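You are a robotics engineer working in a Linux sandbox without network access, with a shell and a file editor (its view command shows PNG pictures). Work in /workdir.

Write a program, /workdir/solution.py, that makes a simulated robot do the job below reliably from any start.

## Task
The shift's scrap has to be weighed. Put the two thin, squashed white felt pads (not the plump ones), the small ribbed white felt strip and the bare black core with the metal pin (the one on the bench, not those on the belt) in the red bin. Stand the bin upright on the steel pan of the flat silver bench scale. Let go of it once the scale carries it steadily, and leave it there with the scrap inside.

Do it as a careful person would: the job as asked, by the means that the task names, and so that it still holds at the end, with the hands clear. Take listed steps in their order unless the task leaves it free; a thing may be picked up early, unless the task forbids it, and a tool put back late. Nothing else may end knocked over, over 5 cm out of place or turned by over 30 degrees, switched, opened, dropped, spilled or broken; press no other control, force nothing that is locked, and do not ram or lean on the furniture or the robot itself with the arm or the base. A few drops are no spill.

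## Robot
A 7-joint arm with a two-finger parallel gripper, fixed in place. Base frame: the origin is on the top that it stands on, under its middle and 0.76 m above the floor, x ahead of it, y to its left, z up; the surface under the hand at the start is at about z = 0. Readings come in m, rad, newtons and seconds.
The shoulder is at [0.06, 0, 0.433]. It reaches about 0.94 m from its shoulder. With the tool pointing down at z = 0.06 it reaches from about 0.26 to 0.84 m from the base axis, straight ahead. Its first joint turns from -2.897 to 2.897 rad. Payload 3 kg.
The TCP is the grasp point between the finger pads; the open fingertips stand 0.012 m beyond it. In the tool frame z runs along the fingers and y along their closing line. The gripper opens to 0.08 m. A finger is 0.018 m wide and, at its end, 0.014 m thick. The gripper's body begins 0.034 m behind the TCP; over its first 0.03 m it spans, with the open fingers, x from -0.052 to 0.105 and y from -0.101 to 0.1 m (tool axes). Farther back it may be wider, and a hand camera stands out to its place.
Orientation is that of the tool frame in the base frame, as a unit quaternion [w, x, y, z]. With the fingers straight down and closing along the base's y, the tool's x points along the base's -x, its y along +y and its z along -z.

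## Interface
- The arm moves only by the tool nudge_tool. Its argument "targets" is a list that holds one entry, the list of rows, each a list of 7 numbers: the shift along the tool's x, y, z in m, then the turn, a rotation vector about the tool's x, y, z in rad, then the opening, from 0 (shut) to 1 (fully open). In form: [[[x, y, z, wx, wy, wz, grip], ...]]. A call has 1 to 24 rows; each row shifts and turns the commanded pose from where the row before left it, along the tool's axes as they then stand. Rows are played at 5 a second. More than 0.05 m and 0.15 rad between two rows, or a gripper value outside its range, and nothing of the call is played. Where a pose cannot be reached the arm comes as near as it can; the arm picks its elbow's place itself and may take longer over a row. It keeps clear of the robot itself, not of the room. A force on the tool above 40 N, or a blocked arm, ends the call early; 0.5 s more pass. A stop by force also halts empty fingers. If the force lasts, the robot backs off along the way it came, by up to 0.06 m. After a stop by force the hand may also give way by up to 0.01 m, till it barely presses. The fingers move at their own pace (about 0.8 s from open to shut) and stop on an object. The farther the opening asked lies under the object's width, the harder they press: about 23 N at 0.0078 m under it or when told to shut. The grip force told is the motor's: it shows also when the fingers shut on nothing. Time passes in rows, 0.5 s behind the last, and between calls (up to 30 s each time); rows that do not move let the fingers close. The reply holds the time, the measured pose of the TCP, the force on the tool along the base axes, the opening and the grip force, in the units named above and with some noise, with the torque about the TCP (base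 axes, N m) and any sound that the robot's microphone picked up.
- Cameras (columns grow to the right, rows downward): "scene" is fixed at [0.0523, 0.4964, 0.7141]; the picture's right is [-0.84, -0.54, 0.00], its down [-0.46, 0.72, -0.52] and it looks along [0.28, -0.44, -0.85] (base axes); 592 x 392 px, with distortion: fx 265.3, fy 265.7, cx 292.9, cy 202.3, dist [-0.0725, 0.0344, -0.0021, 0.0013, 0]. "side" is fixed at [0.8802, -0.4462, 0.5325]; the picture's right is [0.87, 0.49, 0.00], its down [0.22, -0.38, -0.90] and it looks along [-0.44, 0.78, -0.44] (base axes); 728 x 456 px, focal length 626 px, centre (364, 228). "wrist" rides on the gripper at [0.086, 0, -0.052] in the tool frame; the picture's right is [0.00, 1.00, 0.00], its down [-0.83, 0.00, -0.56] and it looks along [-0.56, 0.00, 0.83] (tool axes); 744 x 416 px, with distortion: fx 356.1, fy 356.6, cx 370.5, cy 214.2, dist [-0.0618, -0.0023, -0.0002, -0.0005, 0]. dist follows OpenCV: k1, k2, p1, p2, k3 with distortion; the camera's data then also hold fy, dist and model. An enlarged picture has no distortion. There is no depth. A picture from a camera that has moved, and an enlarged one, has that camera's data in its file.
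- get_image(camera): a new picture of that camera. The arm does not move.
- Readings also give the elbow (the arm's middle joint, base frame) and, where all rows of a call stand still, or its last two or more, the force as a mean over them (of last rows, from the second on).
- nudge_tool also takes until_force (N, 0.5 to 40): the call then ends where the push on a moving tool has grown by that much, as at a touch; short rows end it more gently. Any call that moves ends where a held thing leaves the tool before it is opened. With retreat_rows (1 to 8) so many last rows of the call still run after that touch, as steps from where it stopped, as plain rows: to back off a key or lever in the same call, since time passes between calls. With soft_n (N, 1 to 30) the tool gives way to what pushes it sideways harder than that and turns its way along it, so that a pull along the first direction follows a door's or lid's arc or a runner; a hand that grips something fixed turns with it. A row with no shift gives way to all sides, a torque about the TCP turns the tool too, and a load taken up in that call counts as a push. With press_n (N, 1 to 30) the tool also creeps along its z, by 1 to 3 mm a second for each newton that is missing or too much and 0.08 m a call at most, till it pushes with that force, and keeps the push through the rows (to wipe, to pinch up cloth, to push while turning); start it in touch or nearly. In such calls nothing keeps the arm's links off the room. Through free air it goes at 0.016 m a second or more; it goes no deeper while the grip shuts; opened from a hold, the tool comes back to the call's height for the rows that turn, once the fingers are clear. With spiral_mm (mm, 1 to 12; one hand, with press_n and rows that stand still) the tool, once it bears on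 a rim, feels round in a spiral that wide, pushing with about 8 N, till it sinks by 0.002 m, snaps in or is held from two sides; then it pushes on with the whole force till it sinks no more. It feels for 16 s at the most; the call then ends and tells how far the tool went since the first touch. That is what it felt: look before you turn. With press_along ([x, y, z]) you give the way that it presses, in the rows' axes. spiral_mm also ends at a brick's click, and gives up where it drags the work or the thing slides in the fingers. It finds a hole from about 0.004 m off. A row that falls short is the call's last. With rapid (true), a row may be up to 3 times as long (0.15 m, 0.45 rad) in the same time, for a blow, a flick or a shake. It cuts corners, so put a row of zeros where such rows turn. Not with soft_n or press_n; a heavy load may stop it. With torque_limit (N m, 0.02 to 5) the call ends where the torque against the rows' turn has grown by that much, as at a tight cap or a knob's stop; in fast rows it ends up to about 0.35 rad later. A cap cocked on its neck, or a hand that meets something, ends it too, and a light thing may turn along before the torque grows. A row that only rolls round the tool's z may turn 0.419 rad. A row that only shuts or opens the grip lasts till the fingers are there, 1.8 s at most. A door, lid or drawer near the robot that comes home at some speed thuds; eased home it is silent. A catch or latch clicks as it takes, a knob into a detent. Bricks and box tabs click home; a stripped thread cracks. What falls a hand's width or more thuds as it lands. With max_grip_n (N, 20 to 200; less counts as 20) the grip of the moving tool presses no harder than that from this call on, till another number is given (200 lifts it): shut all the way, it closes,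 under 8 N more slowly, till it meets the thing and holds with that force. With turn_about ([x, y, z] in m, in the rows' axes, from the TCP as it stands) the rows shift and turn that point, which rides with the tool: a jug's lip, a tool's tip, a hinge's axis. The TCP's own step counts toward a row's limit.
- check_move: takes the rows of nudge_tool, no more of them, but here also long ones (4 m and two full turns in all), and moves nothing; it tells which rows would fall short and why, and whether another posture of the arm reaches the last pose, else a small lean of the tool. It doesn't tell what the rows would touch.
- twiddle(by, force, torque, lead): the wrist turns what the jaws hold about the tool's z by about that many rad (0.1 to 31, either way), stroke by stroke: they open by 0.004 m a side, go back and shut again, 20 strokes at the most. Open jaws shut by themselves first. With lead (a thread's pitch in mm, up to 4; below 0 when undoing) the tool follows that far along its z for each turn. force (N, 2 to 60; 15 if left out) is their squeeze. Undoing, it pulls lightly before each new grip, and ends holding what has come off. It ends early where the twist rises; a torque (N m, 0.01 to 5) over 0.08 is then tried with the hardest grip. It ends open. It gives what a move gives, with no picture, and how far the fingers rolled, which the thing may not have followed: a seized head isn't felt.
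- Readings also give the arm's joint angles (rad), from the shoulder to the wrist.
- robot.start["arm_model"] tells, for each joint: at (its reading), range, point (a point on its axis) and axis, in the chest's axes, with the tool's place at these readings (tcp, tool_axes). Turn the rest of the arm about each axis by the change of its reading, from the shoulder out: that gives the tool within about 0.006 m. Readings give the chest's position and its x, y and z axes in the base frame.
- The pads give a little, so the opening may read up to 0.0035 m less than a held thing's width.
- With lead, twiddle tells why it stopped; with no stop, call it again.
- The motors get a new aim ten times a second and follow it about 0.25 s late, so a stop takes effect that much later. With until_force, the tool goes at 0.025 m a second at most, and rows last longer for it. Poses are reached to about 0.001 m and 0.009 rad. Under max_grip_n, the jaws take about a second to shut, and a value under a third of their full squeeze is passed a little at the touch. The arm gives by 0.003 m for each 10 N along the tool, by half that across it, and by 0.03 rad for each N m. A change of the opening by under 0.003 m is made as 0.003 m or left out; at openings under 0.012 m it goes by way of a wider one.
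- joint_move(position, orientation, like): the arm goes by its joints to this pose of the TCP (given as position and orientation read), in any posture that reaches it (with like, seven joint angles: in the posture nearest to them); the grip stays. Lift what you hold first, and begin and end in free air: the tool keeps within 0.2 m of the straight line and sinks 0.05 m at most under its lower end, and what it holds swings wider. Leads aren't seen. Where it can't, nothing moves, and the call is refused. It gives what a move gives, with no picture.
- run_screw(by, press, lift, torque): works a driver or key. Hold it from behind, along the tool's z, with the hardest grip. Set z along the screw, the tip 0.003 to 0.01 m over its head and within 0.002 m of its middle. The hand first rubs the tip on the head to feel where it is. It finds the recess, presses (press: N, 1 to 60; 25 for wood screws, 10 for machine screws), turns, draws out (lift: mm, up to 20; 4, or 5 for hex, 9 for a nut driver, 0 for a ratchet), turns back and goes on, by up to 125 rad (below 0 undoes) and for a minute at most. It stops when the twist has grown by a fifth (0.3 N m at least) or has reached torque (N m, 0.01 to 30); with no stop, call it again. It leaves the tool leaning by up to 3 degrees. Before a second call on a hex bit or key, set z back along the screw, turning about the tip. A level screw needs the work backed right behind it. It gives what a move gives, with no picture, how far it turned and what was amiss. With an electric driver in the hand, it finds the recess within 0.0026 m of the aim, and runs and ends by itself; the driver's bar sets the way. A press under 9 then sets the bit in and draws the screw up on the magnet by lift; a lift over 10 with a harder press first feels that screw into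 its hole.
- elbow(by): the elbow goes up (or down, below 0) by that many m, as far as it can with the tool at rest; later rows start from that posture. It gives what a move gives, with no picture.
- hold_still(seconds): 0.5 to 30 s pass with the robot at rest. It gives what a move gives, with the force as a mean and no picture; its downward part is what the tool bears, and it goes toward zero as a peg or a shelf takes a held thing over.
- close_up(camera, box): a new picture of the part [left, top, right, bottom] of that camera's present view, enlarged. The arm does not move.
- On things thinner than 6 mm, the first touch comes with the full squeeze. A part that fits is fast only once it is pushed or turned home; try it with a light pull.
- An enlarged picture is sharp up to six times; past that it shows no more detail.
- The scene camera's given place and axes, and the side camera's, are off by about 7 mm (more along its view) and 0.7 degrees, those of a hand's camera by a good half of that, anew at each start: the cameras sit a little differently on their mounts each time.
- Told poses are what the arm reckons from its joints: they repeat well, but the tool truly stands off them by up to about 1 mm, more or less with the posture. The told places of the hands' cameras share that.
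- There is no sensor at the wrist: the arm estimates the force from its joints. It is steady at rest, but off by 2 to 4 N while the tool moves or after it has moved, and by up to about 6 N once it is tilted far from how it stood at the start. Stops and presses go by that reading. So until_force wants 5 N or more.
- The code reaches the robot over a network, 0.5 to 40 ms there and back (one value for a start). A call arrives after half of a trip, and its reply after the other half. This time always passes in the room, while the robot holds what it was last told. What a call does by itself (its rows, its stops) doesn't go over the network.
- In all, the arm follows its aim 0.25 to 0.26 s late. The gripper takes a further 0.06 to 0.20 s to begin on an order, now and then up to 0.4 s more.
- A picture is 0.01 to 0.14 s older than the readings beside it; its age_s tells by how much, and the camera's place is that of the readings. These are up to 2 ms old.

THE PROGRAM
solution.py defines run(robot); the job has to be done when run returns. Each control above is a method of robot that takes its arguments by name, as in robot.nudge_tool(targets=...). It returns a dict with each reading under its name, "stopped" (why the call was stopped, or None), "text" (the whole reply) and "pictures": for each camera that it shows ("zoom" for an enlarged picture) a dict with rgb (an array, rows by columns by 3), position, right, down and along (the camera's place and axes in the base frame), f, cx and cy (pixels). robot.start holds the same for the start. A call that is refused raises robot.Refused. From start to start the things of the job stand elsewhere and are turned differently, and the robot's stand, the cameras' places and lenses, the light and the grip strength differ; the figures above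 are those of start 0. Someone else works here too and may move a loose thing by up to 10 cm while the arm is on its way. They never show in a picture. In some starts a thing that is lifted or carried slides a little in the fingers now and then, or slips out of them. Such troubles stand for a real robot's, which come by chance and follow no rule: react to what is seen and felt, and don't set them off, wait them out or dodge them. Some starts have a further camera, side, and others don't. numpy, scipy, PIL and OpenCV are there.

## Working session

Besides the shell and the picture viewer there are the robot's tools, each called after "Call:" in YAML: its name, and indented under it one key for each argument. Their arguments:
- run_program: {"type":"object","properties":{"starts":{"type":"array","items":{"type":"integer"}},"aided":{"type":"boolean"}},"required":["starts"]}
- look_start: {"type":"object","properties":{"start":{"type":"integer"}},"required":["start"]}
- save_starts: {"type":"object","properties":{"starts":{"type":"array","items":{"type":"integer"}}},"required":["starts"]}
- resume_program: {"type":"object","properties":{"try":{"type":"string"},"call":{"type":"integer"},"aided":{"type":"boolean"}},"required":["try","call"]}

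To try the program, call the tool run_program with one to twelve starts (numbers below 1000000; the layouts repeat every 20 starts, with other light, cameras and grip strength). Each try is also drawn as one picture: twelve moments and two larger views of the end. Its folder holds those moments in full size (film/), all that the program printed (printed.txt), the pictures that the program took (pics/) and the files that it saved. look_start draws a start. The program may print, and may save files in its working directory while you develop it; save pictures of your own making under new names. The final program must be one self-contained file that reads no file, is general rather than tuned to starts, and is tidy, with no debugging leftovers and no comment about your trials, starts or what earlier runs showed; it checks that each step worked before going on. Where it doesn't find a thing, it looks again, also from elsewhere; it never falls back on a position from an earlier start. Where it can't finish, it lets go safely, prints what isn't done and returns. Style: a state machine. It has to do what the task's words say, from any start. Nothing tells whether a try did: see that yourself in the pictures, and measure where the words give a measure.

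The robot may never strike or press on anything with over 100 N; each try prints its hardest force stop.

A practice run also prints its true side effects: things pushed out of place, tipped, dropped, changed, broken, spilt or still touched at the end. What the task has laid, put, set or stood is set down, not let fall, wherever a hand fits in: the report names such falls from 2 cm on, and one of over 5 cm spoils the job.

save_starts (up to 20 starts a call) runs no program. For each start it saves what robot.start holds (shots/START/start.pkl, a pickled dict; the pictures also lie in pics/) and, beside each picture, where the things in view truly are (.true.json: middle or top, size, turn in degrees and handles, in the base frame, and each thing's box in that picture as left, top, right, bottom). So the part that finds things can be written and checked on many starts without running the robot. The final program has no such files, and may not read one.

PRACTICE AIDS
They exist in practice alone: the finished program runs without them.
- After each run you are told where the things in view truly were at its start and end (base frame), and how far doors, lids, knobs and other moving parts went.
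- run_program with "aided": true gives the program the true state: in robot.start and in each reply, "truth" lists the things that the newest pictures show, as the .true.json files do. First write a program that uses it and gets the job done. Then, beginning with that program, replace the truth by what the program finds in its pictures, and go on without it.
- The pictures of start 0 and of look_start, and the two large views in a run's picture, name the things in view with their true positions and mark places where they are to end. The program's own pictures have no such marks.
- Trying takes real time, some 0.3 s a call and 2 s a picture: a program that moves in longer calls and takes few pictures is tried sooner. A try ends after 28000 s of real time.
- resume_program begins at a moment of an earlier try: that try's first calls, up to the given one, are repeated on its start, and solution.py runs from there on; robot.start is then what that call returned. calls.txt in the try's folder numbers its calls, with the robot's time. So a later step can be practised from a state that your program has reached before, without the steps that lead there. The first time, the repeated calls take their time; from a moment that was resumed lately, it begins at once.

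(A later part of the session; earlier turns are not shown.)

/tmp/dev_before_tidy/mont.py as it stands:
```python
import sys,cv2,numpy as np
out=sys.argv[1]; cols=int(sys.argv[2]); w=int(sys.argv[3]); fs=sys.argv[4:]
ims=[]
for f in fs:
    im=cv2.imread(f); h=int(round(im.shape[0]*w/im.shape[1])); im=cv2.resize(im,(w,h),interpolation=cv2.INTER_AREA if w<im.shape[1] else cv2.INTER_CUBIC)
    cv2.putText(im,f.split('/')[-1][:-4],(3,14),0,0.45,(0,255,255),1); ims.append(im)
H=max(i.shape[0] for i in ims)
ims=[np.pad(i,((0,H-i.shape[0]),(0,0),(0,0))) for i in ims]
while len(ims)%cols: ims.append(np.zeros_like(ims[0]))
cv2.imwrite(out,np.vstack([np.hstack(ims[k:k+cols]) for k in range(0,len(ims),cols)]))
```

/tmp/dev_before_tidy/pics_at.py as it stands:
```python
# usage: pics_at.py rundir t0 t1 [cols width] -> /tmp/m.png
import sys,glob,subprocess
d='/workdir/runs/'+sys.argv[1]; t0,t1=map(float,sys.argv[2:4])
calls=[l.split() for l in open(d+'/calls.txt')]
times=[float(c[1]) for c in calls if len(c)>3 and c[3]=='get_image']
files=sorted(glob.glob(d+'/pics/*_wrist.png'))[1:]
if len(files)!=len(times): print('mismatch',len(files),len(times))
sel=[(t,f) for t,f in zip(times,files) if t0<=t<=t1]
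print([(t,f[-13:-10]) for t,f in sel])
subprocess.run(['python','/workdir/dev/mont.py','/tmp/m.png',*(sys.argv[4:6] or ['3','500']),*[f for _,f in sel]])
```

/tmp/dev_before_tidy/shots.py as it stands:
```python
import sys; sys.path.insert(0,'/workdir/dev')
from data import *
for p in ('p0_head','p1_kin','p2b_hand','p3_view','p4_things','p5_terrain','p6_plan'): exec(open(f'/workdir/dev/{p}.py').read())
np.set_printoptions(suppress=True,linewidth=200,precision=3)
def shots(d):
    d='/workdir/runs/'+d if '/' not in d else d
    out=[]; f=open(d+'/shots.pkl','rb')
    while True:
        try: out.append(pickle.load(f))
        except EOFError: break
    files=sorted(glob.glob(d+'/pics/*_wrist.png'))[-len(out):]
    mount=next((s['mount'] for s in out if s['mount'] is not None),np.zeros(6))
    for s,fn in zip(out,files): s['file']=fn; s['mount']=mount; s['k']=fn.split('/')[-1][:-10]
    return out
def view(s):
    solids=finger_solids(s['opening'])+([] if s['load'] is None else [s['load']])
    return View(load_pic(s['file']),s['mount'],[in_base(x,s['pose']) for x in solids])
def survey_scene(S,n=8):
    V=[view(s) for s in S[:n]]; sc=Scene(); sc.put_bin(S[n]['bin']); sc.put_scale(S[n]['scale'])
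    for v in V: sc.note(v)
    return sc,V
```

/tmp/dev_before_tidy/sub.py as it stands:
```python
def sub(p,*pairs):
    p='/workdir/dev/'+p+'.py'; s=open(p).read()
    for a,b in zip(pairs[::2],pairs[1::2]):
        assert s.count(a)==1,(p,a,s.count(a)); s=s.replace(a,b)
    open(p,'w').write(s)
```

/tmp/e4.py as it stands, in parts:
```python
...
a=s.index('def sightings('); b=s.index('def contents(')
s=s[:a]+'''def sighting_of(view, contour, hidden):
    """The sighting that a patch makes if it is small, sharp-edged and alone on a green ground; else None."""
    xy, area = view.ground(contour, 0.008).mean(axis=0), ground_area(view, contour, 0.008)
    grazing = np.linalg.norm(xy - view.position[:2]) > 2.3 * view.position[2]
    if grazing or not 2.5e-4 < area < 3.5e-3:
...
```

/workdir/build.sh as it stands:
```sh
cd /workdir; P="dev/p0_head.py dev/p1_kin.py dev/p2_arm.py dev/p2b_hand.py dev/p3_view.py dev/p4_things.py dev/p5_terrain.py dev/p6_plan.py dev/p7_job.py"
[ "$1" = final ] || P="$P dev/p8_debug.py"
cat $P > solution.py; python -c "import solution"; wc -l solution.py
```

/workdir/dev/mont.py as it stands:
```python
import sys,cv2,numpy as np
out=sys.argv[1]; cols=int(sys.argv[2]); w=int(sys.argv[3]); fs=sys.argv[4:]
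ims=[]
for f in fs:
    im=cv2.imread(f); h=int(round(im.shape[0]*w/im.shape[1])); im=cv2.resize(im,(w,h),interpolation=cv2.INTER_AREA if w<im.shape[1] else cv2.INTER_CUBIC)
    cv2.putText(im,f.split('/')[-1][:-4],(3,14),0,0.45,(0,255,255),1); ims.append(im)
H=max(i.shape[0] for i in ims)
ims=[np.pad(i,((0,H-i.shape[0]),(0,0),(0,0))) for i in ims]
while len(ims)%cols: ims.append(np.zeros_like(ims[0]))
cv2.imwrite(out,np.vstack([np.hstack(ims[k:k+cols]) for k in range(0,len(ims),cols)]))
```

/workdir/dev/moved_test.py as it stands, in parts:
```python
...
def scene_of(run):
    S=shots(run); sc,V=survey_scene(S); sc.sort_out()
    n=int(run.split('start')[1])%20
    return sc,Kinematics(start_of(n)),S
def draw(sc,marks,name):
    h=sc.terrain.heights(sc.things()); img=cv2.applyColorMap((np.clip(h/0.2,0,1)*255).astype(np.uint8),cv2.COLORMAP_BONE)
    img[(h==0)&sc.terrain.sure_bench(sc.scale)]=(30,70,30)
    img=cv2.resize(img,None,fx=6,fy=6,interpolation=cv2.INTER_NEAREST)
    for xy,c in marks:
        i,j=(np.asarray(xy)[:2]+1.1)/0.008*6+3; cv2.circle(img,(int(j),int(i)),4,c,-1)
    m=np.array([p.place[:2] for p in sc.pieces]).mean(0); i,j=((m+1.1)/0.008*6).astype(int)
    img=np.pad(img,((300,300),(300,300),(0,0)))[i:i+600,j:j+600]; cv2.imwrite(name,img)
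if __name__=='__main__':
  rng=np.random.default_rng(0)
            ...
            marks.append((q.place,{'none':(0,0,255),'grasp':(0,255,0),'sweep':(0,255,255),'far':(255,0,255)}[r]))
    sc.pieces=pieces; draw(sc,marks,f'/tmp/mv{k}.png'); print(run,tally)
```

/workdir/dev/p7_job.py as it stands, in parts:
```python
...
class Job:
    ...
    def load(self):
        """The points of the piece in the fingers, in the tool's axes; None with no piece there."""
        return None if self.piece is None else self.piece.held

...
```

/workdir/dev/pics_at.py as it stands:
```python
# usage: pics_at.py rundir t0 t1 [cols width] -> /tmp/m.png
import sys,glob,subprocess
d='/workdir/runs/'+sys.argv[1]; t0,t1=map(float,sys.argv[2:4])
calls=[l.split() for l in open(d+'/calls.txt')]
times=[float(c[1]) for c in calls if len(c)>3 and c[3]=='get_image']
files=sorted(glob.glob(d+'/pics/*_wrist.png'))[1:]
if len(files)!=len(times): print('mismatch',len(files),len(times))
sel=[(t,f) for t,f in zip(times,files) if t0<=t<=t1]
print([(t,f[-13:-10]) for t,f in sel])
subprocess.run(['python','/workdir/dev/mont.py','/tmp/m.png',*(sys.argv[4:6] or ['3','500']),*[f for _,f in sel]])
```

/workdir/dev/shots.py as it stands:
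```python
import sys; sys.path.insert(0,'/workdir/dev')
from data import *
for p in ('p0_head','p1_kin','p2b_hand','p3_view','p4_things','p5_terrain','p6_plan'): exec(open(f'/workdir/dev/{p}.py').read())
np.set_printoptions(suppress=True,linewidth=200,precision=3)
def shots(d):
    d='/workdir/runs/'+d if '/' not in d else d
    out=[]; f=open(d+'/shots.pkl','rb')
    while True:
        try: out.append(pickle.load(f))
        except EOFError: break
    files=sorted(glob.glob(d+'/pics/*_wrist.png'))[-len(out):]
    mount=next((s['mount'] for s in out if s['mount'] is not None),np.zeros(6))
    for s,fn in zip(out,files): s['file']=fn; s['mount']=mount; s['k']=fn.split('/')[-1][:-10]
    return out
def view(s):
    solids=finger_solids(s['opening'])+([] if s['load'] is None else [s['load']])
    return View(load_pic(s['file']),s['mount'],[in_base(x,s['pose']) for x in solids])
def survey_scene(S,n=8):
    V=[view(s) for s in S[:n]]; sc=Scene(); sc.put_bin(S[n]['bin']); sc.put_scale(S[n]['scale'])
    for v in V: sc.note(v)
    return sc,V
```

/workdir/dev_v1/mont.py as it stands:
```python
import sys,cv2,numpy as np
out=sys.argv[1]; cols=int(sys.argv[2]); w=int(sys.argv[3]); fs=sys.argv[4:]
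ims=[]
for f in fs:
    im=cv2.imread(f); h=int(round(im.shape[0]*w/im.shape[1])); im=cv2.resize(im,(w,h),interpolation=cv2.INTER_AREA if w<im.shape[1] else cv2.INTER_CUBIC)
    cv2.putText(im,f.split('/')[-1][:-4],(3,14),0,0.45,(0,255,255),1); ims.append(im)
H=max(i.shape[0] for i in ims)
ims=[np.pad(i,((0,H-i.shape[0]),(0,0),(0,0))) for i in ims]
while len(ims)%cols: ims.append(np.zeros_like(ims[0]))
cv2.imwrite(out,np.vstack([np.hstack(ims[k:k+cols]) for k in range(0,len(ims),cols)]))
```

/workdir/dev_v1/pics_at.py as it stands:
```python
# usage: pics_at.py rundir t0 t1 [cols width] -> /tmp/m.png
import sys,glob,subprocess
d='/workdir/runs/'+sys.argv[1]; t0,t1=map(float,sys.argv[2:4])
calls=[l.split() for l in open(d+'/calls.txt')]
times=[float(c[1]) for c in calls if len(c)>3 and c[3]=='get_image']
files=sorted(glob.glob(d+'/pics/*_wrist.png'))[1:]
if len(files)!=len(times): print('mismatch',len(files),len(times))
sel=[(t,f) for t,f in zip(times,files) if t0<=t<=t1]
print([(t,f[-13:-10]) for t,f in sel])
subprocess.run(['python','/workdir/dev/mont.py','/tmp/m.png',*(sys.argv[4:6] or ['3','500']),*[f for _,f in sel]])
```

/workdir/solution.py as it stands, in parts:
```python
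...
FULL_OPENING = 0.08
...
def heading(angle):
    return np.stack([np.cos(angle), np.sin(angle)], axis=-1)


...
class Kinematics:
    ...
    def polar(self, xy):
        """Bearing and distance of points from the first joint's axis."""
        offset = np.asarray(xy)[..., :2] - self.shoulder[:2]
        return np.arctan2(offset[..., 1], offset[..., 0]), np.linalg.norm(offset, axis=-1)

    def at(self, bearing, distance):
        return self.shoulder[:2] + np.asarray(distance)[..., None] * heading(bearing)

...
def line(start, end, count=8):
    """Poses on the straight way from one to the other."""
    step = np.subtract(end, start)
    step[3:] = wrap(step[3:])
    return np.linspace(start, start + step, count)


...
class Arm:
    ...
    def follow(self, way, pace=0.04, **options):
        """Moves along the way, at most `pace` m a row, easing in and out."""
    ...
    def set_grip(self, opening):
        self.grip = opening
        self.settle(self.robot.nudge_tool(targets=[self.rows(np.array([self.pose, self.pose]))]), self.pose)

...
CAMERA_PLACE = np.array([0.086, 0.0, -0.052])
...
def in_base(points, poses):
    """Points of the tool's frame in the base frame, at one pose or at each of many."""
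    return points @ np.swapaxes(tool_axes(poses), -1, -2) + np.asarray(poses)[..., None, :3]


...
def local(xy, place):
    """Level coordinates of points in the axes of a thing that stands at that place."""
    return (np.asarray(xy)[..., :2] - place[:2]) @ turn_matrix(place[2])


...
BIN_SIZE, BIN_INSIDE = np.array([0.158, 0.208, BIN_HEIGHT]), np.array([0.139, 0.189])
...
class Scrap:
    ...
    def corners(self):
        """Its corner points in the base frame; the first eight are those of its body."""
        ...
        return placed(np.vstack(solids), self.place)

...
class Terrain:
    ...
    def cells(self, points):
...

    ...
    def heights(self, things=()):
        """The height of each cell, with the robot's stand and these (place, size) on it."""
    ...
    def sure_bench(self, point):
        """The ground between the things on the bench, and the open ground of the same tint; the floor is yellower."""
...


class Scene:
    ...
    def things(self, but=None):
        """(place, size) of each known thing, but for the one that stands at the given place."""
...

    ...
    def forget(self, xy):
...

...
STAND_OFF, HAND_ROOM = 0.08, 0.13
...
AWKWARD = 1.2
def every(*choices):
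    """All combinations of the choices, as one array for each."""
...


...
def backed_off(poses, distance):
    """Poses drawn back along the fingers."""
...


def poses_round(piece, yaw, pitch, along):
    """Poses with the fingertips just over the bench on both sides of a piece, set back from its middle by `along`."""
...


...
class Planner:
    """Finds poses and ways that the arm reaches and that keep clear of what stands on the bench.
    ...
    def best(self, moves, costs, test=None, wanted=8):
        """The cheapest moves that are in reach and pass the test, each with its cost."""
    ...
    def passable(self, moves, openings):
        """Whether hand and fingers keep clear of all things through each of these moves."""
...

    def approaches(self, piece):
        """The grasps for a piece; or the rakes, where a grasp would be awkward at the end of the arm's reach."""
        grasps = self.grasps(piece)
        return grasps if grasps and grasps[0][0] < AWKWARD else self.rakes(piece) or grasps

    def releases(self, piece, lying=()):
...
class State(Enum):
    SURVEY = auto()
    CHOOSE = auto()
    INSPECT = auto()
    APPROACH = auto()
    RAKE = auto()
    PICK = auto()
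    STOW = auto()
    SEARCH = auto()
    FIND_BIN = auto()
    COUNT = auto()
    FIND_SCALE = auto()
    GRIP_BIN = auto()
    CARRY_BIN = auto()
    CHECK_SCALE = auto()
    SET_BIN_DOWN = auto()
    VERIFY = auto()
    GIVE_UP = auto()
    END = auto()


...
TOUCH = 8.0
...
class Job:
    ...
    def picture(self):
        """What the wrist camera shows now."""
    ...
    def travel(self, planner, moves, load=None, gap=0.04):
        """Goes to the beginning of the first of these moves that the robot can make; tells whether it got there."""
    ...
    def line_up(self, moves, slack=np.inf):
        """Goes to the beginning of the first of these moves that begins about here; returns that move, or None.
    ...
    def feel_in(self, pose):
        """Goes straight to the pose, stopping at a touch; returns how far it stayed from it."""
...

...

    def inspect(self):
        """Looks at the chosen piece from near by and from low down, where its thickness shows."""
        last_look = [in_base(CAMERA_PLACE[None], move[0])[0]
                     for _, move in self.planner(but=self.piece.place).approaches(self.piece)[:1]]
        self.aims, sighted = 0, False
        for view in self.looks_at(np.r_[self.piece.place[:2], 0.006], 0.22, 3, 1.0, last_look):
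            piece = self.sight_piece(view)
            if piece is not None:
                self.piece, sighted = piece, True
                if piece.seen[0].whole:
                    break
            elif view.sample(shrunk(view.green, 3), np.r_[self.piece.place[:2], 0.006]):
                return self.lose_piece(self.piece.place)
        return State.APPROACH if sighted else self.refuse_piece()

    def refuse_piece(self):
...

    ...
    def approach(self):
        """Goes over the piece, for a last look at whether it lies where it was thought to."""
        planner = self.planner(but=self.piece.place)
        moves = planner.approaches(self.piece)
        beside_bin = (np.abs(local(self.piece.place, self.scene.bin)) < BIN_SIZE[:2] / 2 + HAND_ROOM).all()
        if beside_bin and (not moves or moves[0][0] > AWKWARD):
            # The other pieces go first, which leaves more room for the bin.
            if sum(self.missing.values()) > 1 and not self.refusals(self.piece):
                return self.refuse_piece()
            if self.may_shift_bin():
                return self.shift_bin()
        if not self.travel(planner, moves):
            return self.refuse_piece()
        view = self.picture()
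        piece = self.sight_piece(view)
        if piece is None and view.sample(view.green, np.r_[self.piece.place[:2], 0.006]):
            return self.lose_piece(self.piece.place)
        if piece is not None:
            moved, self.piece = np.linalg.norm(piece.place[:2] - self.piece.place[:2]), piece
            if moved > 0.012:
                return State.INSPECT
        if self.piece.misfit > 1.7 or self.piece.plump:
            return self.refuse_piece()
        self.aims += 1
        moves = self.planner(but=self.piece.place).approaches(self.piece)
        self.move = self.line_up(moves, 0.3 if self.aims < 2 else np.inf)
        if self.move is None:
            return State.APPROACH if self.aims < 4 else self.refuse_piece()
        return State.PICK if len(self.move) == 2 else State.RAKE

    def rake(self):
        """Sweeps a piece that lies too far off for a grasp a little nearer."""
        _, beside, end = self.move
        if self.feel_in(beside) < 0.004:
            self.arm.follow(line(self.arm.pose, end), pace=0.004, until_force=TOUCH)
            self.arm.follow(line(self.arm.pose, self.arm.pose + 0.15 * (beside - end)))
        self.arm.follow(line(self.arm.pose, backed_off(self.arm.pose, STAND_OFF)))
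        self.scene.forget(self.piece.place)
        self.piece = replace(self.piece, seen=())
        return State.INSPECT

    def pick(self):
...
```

View /tmp/m.png

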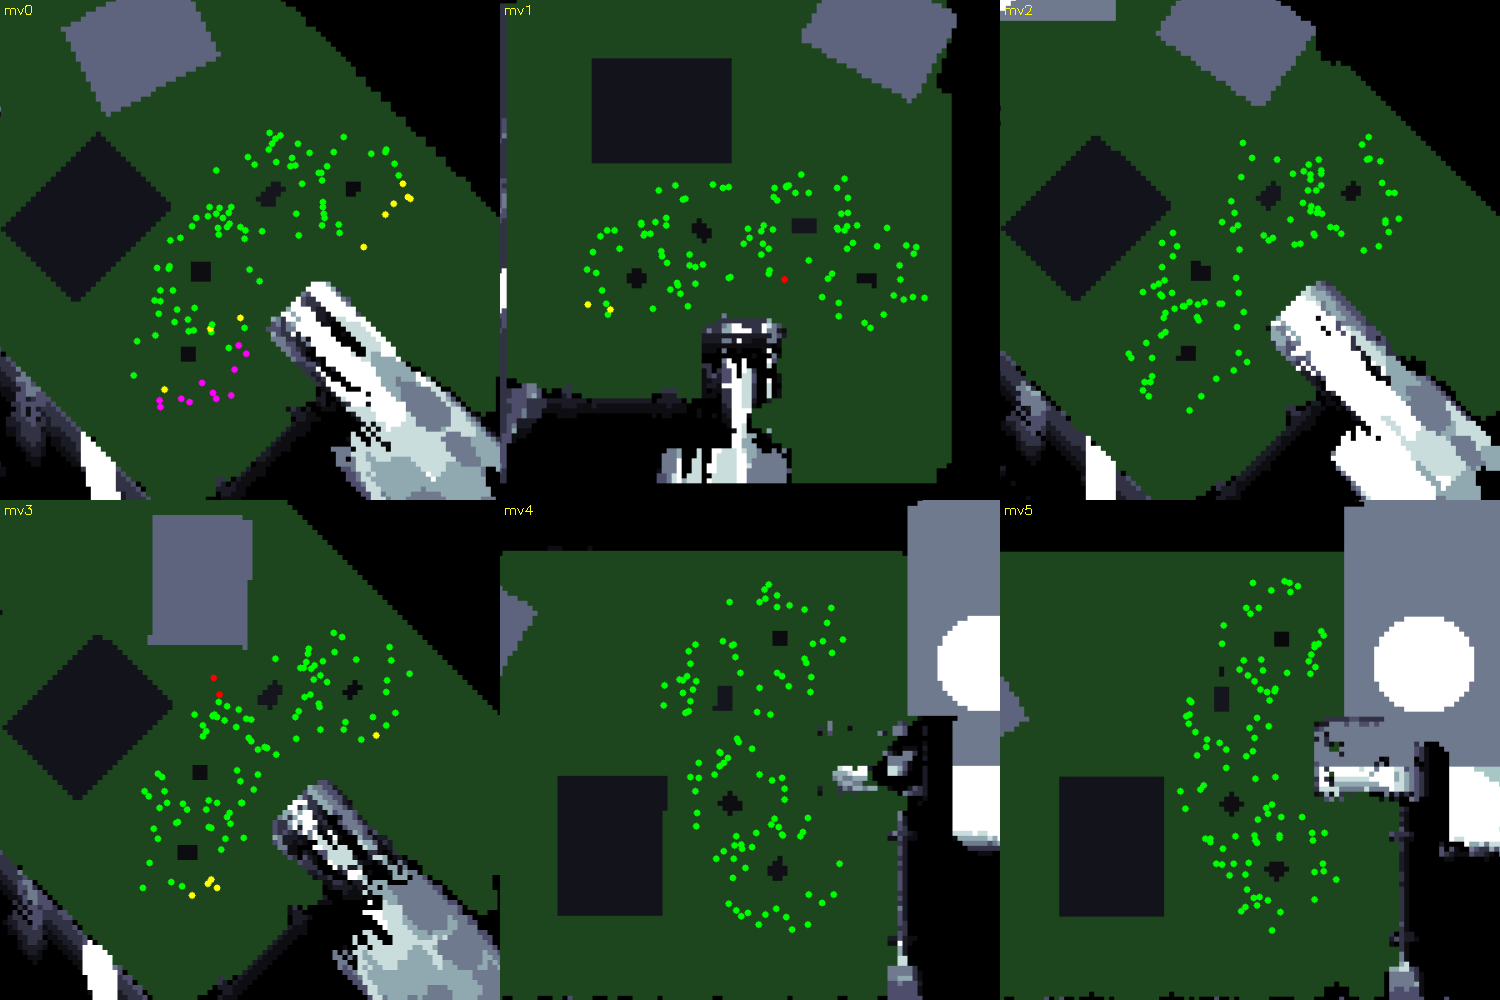

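View /workdir/runs/037_start162/film.png

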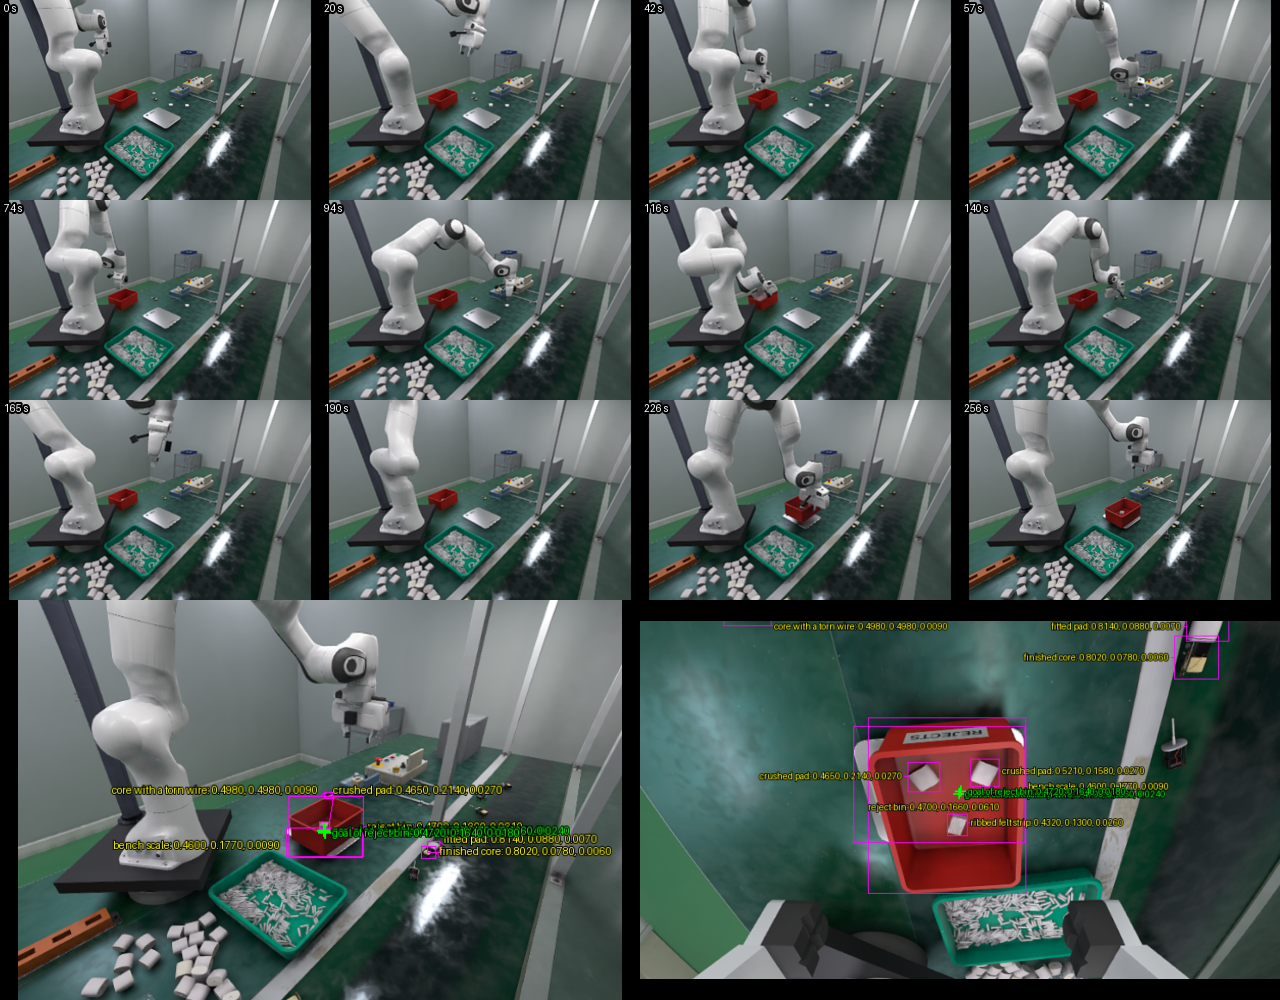

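```bash
cd /workdir; python dev/pics_at.py runs/037_start162 140 165 3 600; python - <<'E'
import json,glob
for f in sorted(glob.glob('/workdir/shots/2/pics/*.true.json'))[:1]:
    d=json.load(open(f)); print(f); print(json.dumps(d)[:3000])
E
```

```text
/workdir/shots/2/pics/000_scene.true.json
{"time_s": 0.0, "things": [{"name": "crushed pad", "centre": [0.675, 0.338, 0.006], "size": [0.028, 0.012, 0.03], "yaw": -10.0, "tilt": 90, "foot_top_z": [0.0, 0.012], "box": [458, 263, 468, 273]}, {"name": "reject bin", "centre": [0.162, 0.418, 0.043], "size": [0.153, 0.203, 0.085], "yaw": 144.0, "tilt": 0, "foot_top_z": [0.0, 0.085], "box": [289, 197, 354, 247]}, {"name": "crushed pad", "centre": [0.547, 0.359, 0.006], "size": [0.031, 0.012, 0.029], "yaw": -2.0, "tilt": 90, "foot_top_z": [0.0, 0.012], "box": [419, 253, 429, 261]}, {"name": "ribbed felt strip", "centre": [0.417, 0.601, 0.005], "size": [0.021, 0.009, 0.03], "yaw": -135.0, "tilt": 90, "foot_top_z": [0.0, 0.009], "box": [386, 213, 395, 220]}, {"name": "core with a torn wire", "centre": [0.41, 0.481, 0.009], "size": [0.032, 0.018, 0.081], "yaw": -135.0, "tilt": 86, "foot_top_z": [-0.003, 0.021], "box": [380, 225, 395, 239]}, {"name": "bench scale pan", "top": [0.472, 0.164, 0.018], "size": [0.146, 0.14], "yaw": -135.0}, {"name": "bench scale tare button", "centre": [0.36, 0.199, 0.019], "handles": [[0.36, 0.199, 0.021]], "moves": "slides", "axis": [0.0, 0.0, -1.0], "now": -0.0, "shut_open": [0.0, 0.002]}, {"name": "bench scale", "centre": [0.46, 0.177, 0.009], "size": [0.17, 0.22, 0.018], "yaw": -135.0, "tilt": 0, "foot_top_z": [0.0, 0.018], "box": [354, 257, 441, 318]}]}Traceback (most recent call last):
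  File "/workdir/dev/pics_at.py", line 4, in <module>
    calls=[l.split() for l in open(d+'/calls.txt')]
                              ~~~~^^^^^^^^^^^^^^^^
FileNotFoundError: [Errno 2] No such file or directory: '/workdir/runs/runs/037_start162/calls.txt'
```

View /tmp/m.png

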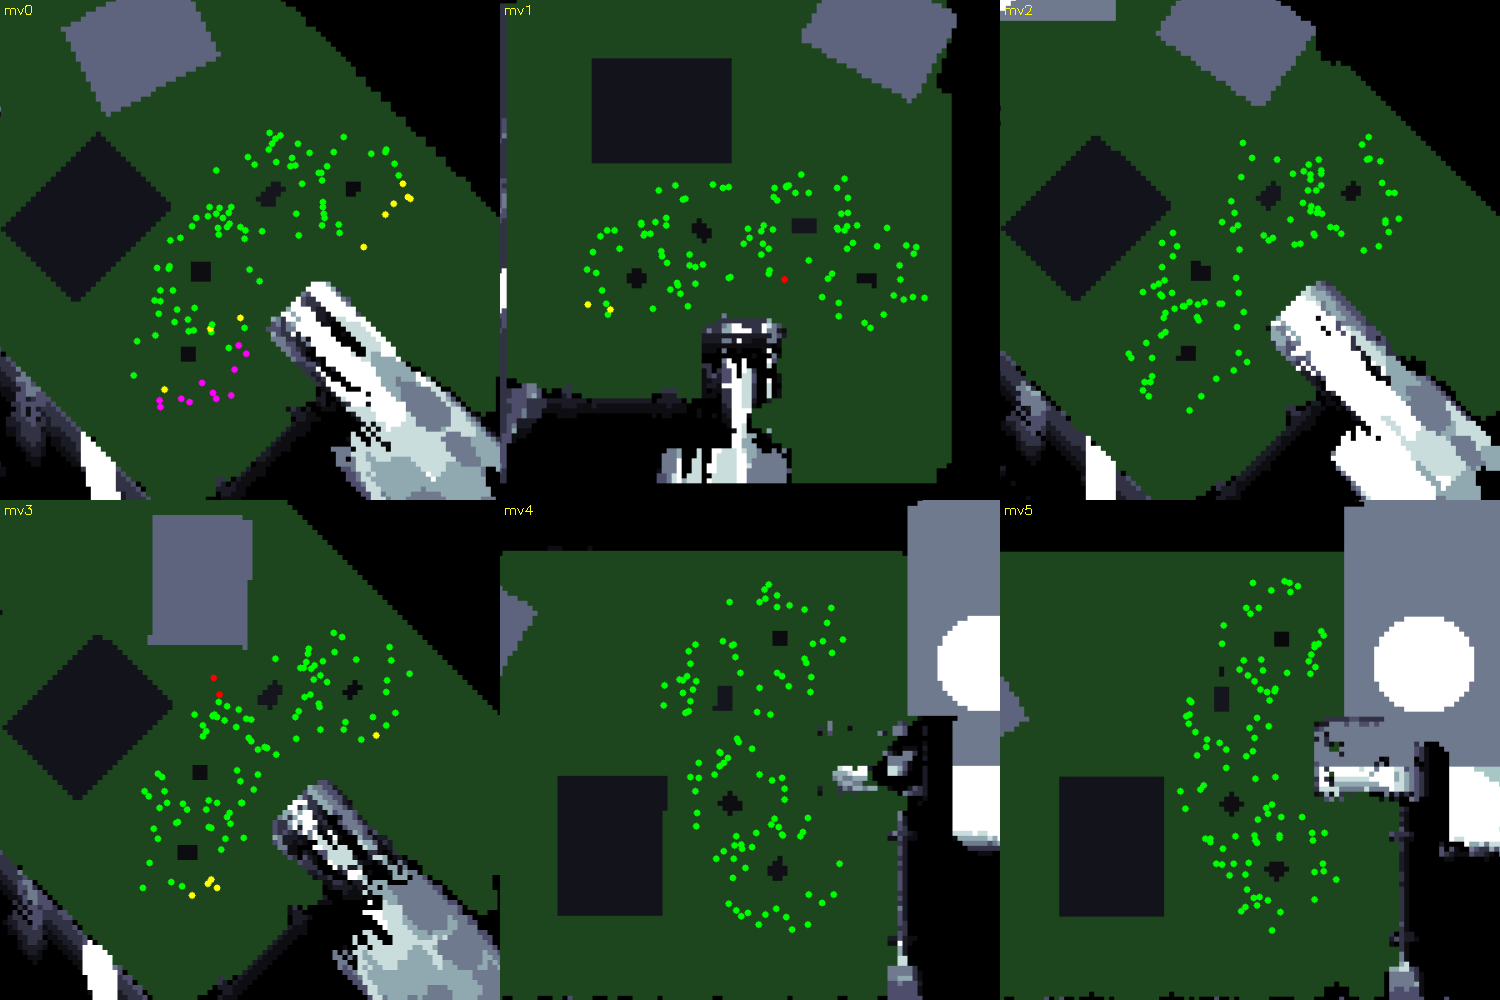

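```bash
cd /workdir; python dev/pics_at.py 037_start162 150 162 2 600
```

```text
[(151.5, '131'), (155.7, '135'), (158.2, '138'), (160.1, '141')]
```

View /tmp/m.png

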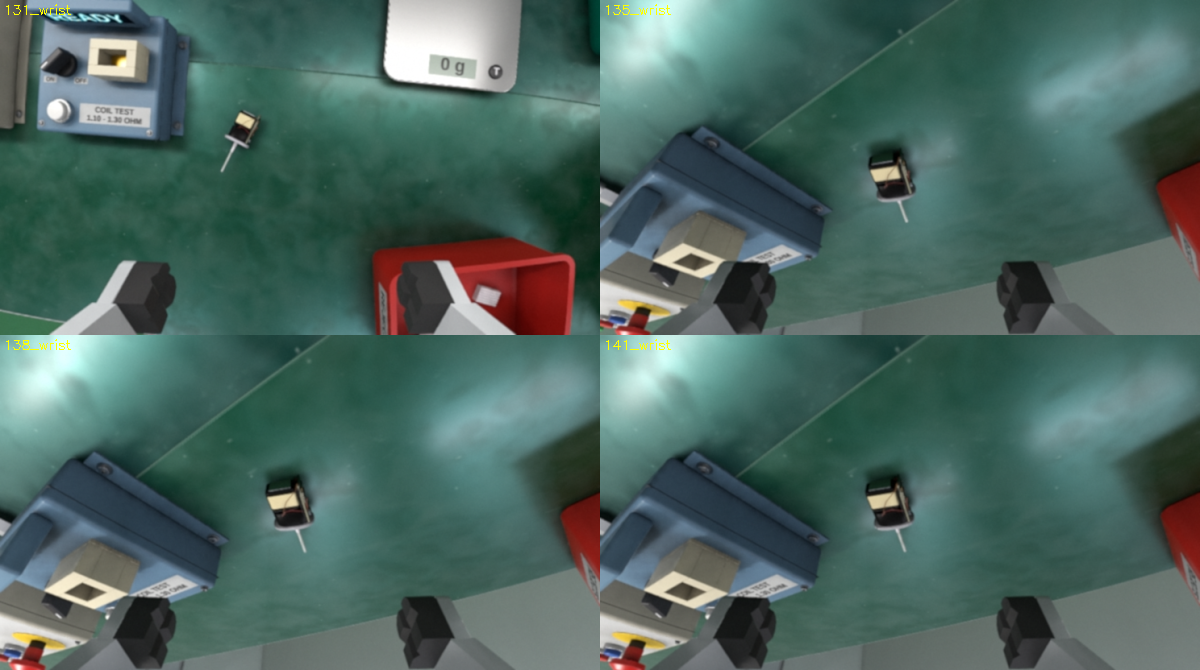

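```bash
cd /workdir; cp solution.py dev/debug_v2.py; mkdir -p dev_v2; cp dev/p[0-9]*.py dev_v2/; cat dev/sub.py; python - <<'E'
import sys; sys.path.insert(0,'/workdir/dev')
from sub import sub
sub('p6_plan', '''    def approaches(self, piece):
        """The grasps for a piece; or the rakes, where a grasp would be awkward at the end of the arm's reach."""
        grasps = self.grasps(piece)
        return grasps if grasps and grasps[0][0] < AWKWARD else self.rakes(piece) or grasps
''', '''    def shoves(self, piece):
        """Moves (stand-off, behind, end) in which the shut fingers push a hemmed-in piece out into the open."""
        turn, facing, pitch, length = every(np.radians(np.arange(0, 360, 15)), np.radians(np.arange(0, 360, 30)),
                                            np.radians([0, -15, 15, 30]), (0.035, 0.055, 0.075))
        ahead = heading(piece.place[2] + turn)
        back = ((piece.place[:2] - piece.corners[:, :2]) @ ahead.T).max(axis=0) + 0.022
        at_piece = poses_round(piece, piece.place[2] + turn + facing, pitch, np.zeros(len(turn)))
        poses, ends = (at_piece + np.pad(shift[:, None] * ahead, ((0, 0), (0, 4))) for shift in (-back, length - 0.025))
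        goals = piece.place[:2] + length[:, None] * ahead
        lanes = piece.corners[:, None, :2] + np.array([0.5, 1])[:, None, None, None] * (goals - piece.place[:2])
        free = self.terrain.sure_bench(self.scene.scale) & (self.heights == 0)
        room = cv2.distanceTransform((self.heights < 0.04).astype(np.uint8), cv2.DIST_L2, 5) * self.terrain.CELL
        gain = room[self.terrain.cells(goals)].clip(0, HAND_ROOM) - room[self.terrain.cells(piece.place)]
        costs = 8 * (back + length) - 30 * gain + np.abs(pitch) + np.abs(np.sin(2 * turn)) + np.abs(np.sin(2 * facing))
        costs += 20 * (self.kin.polar(goals)[1] - 0.75).clip(0)
        useful = free[self.terrain.cells(lanes)].all(axis=(0, 1)) & (gain > 0.01)
        return self.best(np.stack([backed_off(poses, STAND_OFF), poses, ends], axis=1)[useful], costs[useful],
                         lambda moves: self.passable(moves, 0.0))
''')
sub('p7_job', '''    RAKE = auto()
''', '''    RAKE = auto()
    SHOVE = auto()
''',
'''    def inspect(self):
        """Looks at the chosen piece from near by and from low down, where its thickness shows."""
        last_look = [in_base(CAMERA_PLACE[None], move[0])[0]
                     for _, move in self.planner(but=self.piece.place).approaches(self.piece)[:1]]
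''', '''    def tactic(self):
        """The state that handles the chosen piece best, with its moves: it is taken, or first moved to where it can be."""
        planner = self.planner(but=self.piece.place)
        grasps = planner.grasps(self.piece)
        rakes = [] if grasps and grasps[0][0] < AWKWARD else planner.rakes(self.piece)
        if rakes:
            return State.RAKE, rakes
        return (State.PICK, grasps) if grasps else (State.SHOVE, planner.shoves(self.piece))

    def inspect(self):
        """Looks at the chosen piece from near by and from low down, where its thickness shows."""
        last_look = [in_base(CAMERA_PLACE[None], move[0])[0] for _, move in self.tactic()[1][:1]]
''',
'''        planner = self.planner(but=self.piece.place)
        moves = planner.approaches(self.piece)
        beside_bin = (np.abs(local(self.piece.place, self.scene.bin)) < BIN_SIZE[:2] / 2 + HAND_ROOM).all()
        if beside_bin and (not moves or moves[0][0] > AWKWARD):
''', '''        state, moves = self.tactic()
        beside_bin = (np.abs(local(self.piece.place, self.scene.bin)) < BIN_SIZE[:2] / 2 + HAND_ROOM).all()
        if beside_bin and (state is State.SHOVE or moves[0][0] > AWKWARD):
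''',
'''        if not self.travel(planner, moves):
            return self.refuse_piece()
        view = self.picture()
''', '''        if not self.travel(self.planner(but=self.piece.place), moves):
            return self.refuse_piece()
        view = self.picture()
''',
'''        moves = self.planner(but=self.piece.place).approaches(self.piece)
        self.move = self.line_up(moves, 0.3 if self.aims < 2 else np.inf)
''', '''        state, moves = self.tactic()
        self.move = self.line_up(moves, 0.3 if self.aims < 2 else np.inf)
''',
'''        return State.PICK if len(self.move) == 2 else State.RAKE

    def rake(self):
        """Sweeps a piece that lies too far off for a grasp a little nearer."""
        _, beside, end = self.move
        if self.feel_in(beside) < 0.004:
            self.arm.follow(line(self.arm.pose, end), pace=0.004, until_force=TOUCH)
            self.arm.follow(line(self.arm.pose, self.arm.pose + 0.15 * (beside - end)))
        self.arm.follow(line(self.arm.pose, backed_off(self.arm.pose, STAND_OFF)))
        self.scene.forget(self.piece.place)
        self.piece = replace(self.piece, seen=())
        return State.INSPECT
''', '''        return state

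    def slide_piece(self):
        """Sets the fingers down beside the piece and slides it gently over the bench."""
        _, beside, end = self.move
        if self.feel_in(beside) < 0.004:
            self.arm.follow(line(self.arm.pose, end), pace=0.004, until_force=TOUCH)
            self.arm.follow(line(self.arm.pose, self.arm.pose + 0.15 * (beside - end)))
        self.arm.follow(line(self.arm.pose, backed_off(self.arm.pose, STAND_OFF)))
        self.scene.forget(self.piece.place)
        self.piece = replace(self.piece, seen=())

    def rake(self):
        """Sweeps a piece that lies too far off for a grasp a little nearer."""
        self.slide_piece()
        return State.INSPECT

    def shove(self):
        """Pushes a piece away from something that leaves no room for a grasp."""
        self.arm.set_grip(0.0)
        self.slide_piece()
        self.arm.set_grip(FULL_OPENING)
        return State.INSPECT
''')
E
sh build.sh; awk 'length>120' solution.py | head -3 | cut -c1-130
cat > dev/shove_test.py <<'E'
import sys; sys.path.insert(0,'/workdir/dev')
from moved_test import *
import time
rng=np.random.default_rng(1)
for k,run in enumerate(sys.argv[1:]):
    sc,kin,S=scene_of(run); now=np.r_[kin.at(kin.polar(sc.bin)[0],0.4),0.4,0,0,0]; marks=[]; tally={}
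    pieces=list(sc.pieces[:4]); core=[p for p in pieces if p.kind=='core'][0]; felt=[p for p in pieces if p.kind=='felt'][0]
    sc.pieces=[]
    h=sc.terrain.heights(sc.things()); room=cv2.distanceTransform((h==0).astype(np.uint8),cv2.DIST_L2,5)*0.008
    tall=cv2.distanceTransform((h<0.04).astype(np.uint8),cv2.DIST_L2,5)*0.008; sure=sc.terrain.sure_bench(sc.scale)
    n=0
    for t in range(4000):
        p=core if n%3 else felt
        xy=pieces[rng.integers(4)].place[:2]+rng.uniform(0,.2)*heading(rng.uniform(0,6.28)); q=replace(p,place=np.r_[xy,rng.uniform(0,6.28),0])
        c=sc.terrain.cells(q.place)
        if room[sc.terrain.cells(q.corners)].min()<0.008 or tall[c]>0.09 or kin.polar(xy)[1]>0.8 or not sure[c]: continue
        n+=1
        if n>30: break
        hist=[]; start=q.place.copy()
        for step in range(4):
            P=Planner(kin,sc,now,but=q.place)
            if P.grasps(q): hist.append('g'); break
            t0=time.time(); a=P.shoves(q); dt=time.time()-t0
            if not a: hist.append('none'); break
            m=a[0][1]; d=m[2,:2]-m[1,:2]; d/=np.linalg.norm(d); q=replace(q,place=np.r_[m[2,:2]+0.025*d,q.place[2:]]); hist.append('s')
        r=''.join(hist); tally[p.kind,r]=tally.get((p.kind,r),0)+1
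        marks.append((start,(0,255,0) if r=='g' else (0,255,255) if r.endswith('g') else (0,0,255)))
    sc.pieces=pieces; draw(sc,marks,f'/tmp/mv{k}.png'); print(run,tally,dt)
E
time python dev/shove_test.py 037_start160 037_start161 037_start162 037_start163 037_start167 037_start179; python dev/mont.py /tmp/m.png 3 450 /tmp/mv[0-5].png
```

```text
def sub(p,*pairs):
    p='/workdir/dev/'+p+'.py'; s=open(p).read()
    for a,b in zip(pairs[::2],pairs[1::2]):
        assert s.count(a)==1,(p,a,s.count(a)); s=s.replace(a,b)
    open(p,'w').write(s)
1898 solution.py
        """The state that handles the chosen piece best, with its moves: it is taken, or first moved to where it can be."""
    if isinstance(x, Scrap): return f"{x.kind} {_short(x.place[:3])} size {np.round(x.size*1000,1)} mis {x.misfit:.2f} n{len(x.see
    if isinstance(x, np.ndarray): return np.array2string(x, precision=3, suppress_small=True, max_line_width=300).replace("\n", ""
037_start160 {('felt', 'g'): 10, ('core', 'g'): 16, ('core', 'sg'): 4} 0.21981143951416016
037_start161 {('felt', 'g'): 10, ('core', 'g'): 16, ('core', 'none'): 3, ('core', 'snone'): 1} 0.22402381896972656
037_start162 {('felt', 'g'): 8, ('core', 'g'): 15, ('felt', 'none'): 2, ('core', 'none'): 2, ('core', 'sg'): 3} 0.14965271949768066
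037_start163 {('felt', 'g'): 9, ('core', 'g'): 12, ('core', 'none'): 3, ('core', 'sg'): 5, ('felt', 'none'): 1} 0.10923147201538086
037_start167 {('felt', 'g'): 10, ('core', 'sg'): 2, ('core', 'none'): 8, ('core', 'g'): 10} 0.12712812423706055
037_start179 {('felt', 'g'): 10, ('core', 'g'): 18, ('core', 'sg'): 2} 0.21419119834899902
real	0m42.481s
user	0m44.283s
sys	0m0.528s
```

View /tmp/m.png

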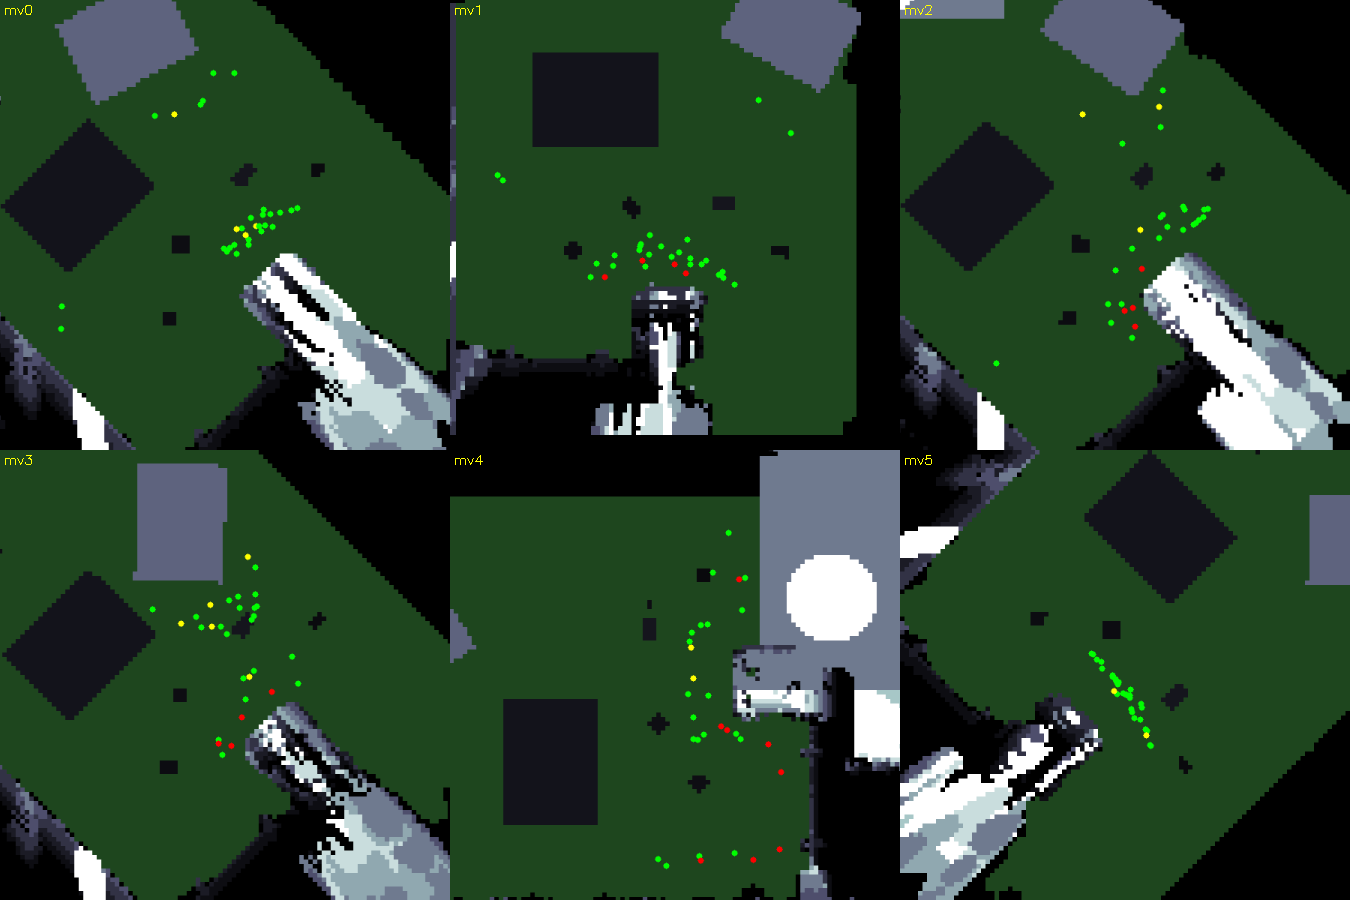

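```bash
cd /workdir; cat > dev/shove_test2.py <<'E'
import sys; sys.path.insert(0,'/workdir/dev')
from moved_test import *
from multiprocessing import Pool
def one(a):
    k,run=a; rng=np.random.default_rng(k)
    sc,kin,S=scene_of(run); now=np.r_[kin.at(kin.polar(sc.bin)[0],0.4),0.4,0,0,0]; marks=[]; tally={}
    pieces=list(sc.pieces[:4]); p=[p for p in pieces if p.kind=='core'][0]
    sc.pieces=[]
    h=sc.terrain.heights(sc.things()); room=cv2.distanceTransform((h==0).astype(np.uint8),cv2.DIST_L2,5)*0.008
    for t in range(90):
        q=replace(p,place=p.place+np.r_[rng.uniform(.07,.1)*heading(rng.uniform(0,6.28)),rng.uniform(-1.5,1.5),0])
        if room[sc.terrain.cells(q.corners)].min()<0.008: continue
        hist=[]; start=q.place.copy()
        for step in range(4):
            P=Planner(kin,sc,now,but=q.place)
            if P.grasps(q): hist.append('g'); break
            a=P.shoves(q)
            if not a: hist.append('none'); break
            m=a[0][1]; d=m[2,:2]-m[1,:2]; d/=np.linalg.norm(d); q=replace(q,place=np.r_[m[2,:2]+0.025*d,q.place[2:]]); hist.append('s')
        r=''.join(hist); tally[r]=tally.get(r,0)+1
        marks.append((start,(0,255,0) if r=='g' else (0,255,255) if r.endswith('g') else (0,0,255)))
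    sc.pieces=pieces; draw(sc,marks,f'/tmp/mv{k}.png'); return run,tally
if __name__=='__main__':
    for r in Pool(4).map(one,list(enumerate(sys.argv[1:]))): print(*r)
E
nproc; time OMP_NUM_THREADS=1 OPENBLAS_NUM_THREADS=1 python dev/shove_test2.py $(ls runs | grep ^037)
```

```text
2
037_start160 {'g': 90}
037_start161 {'g': 89, 'sg': 1}
037_start162 {'g': 86, 'sg': 3}
037_start163 {'g': 64, 'sg': 8, 'none': 1, 'ssg': 2}
037_start166 {'g': 90}
037_start167 {'g': 83, 'sg': 4, 'ssg': 2}
037_start173 {'g': 87, 'sg': 3}
037_start174 {'g': 61, 'sg': 9, 'ssg': 2, 'ssnone': 1}
037_start178 {'g': 87, 'sg': 3}
037_start179 {'g': 89, 'sg': 1}
real	1m20.278s
user	2m35.006s
sys	0m1.950s
```

```bash
cd /workdir; cat dev/cast_stats.py; ls runs | wc -l; ls runs/*/shots.pkl | wc -l; ls shots | wc -l; python dev/pics_at.py 037_start166 0 30 4 400
```

```text
import sys,os; sys.path.insert(0,'/workdir/dev')
from shots import *
rows=[]
for n,d in runs('0[0-3]*'):
    if not os.path.exists(d+'/shots.pkl') or any(r[0]==n for r in rows): continue
    try: S=shots(d)[:8]
    except Exception as e: continue
    if len(S)<8: continue
    T=truth(n); sc=np.r_[T['scale'],0]
    tester=placed(np.array([-0.465,-0.175,0.0]),sc) if 'tester power switch' not in T else None
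    sw=placed(np.array([-0.453,-0.127,0.05]),sc)
    fing=[];steel=[];bench=[];blue=[]
    for s in S:
        v=view(s); hid=~v.shown
        m=hid&v.pale|(hid&(np.abs(v.redness-1.04)<0.25)&(v.bright>70)&(np.abs(v.blueness-1)<0.25))
        fing.append(np.c_[v.redness[m],v.blueness[m]])
        m=v.cover(placed(SCALE[0]*[.8,.6,1],sc))&v.shown&(v.bright<240); steel.append(np.c_[v.redness[m],v.blueness[m]])
        m=v.cover(placed(block([-0.33,-0.35,0],[-0.12,0.1,0]),sc))&v.shown&(v.redness<0.85); bench.append(np.c_[v.redness[m],v.blueness[m]])
        m=v.cover(placed(block([-0.53,-0.21,0.045],[-0.43,-0.1,0.045]),sc))&v.shown&(v.redness<0.85); blue.append(np.c_[v.redness[m],v.blueness[m]])
    f,st,b,t=[np.vstack(x) for x in (fing,steel,bench,blue)]
    if not len(t) or not len(st): continue
    rows.append((n,*np.median(f,0),*np.median(st,0),*np.median(b,0),*np.percentile(b[:,1],[99,99.9]),*np.percentile(t[:,1],[10,25,50])))
R=np.array(rows); R=R[np.argsort(R[:,4])]; np.save('/tmp/cast.npy',R)
print('n fingR fingB steelR steelB benchR benchB b99 b99.9 t10 t25 t50')
for r in R[np.r_[0:5,len(R)//2,len(R)-4:len(R)]]: print(int(r[0]),r[1:].round(2))
for name,k in (('none',None),('finger',2),('steel',4),('bench',6)):
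    g=R[:,k:k+1]/np.median(R[:,k]) if k else 1; X=R[:,7:]/g; print(name,len(R),np.median(R[:,k or 2]).round(3),'b99 max',X[:,0].max().round(3),'b99.9 max',X[:,1].max().round(3),'t10 min',X[:,2].min().round(3),'t25 min',X[:,3].min().round(3),'t50',X[:,4].min().round(3),X[:,4].max().round(3))
95
52
20
[(2.5, '002'), (3.5, '004'), (5.7, '007'), (7.8, '009'), (9.8, '011'), (11.7, '014'), (13.7, '016'), (14.6, '018'), (30.0, '024')]
```

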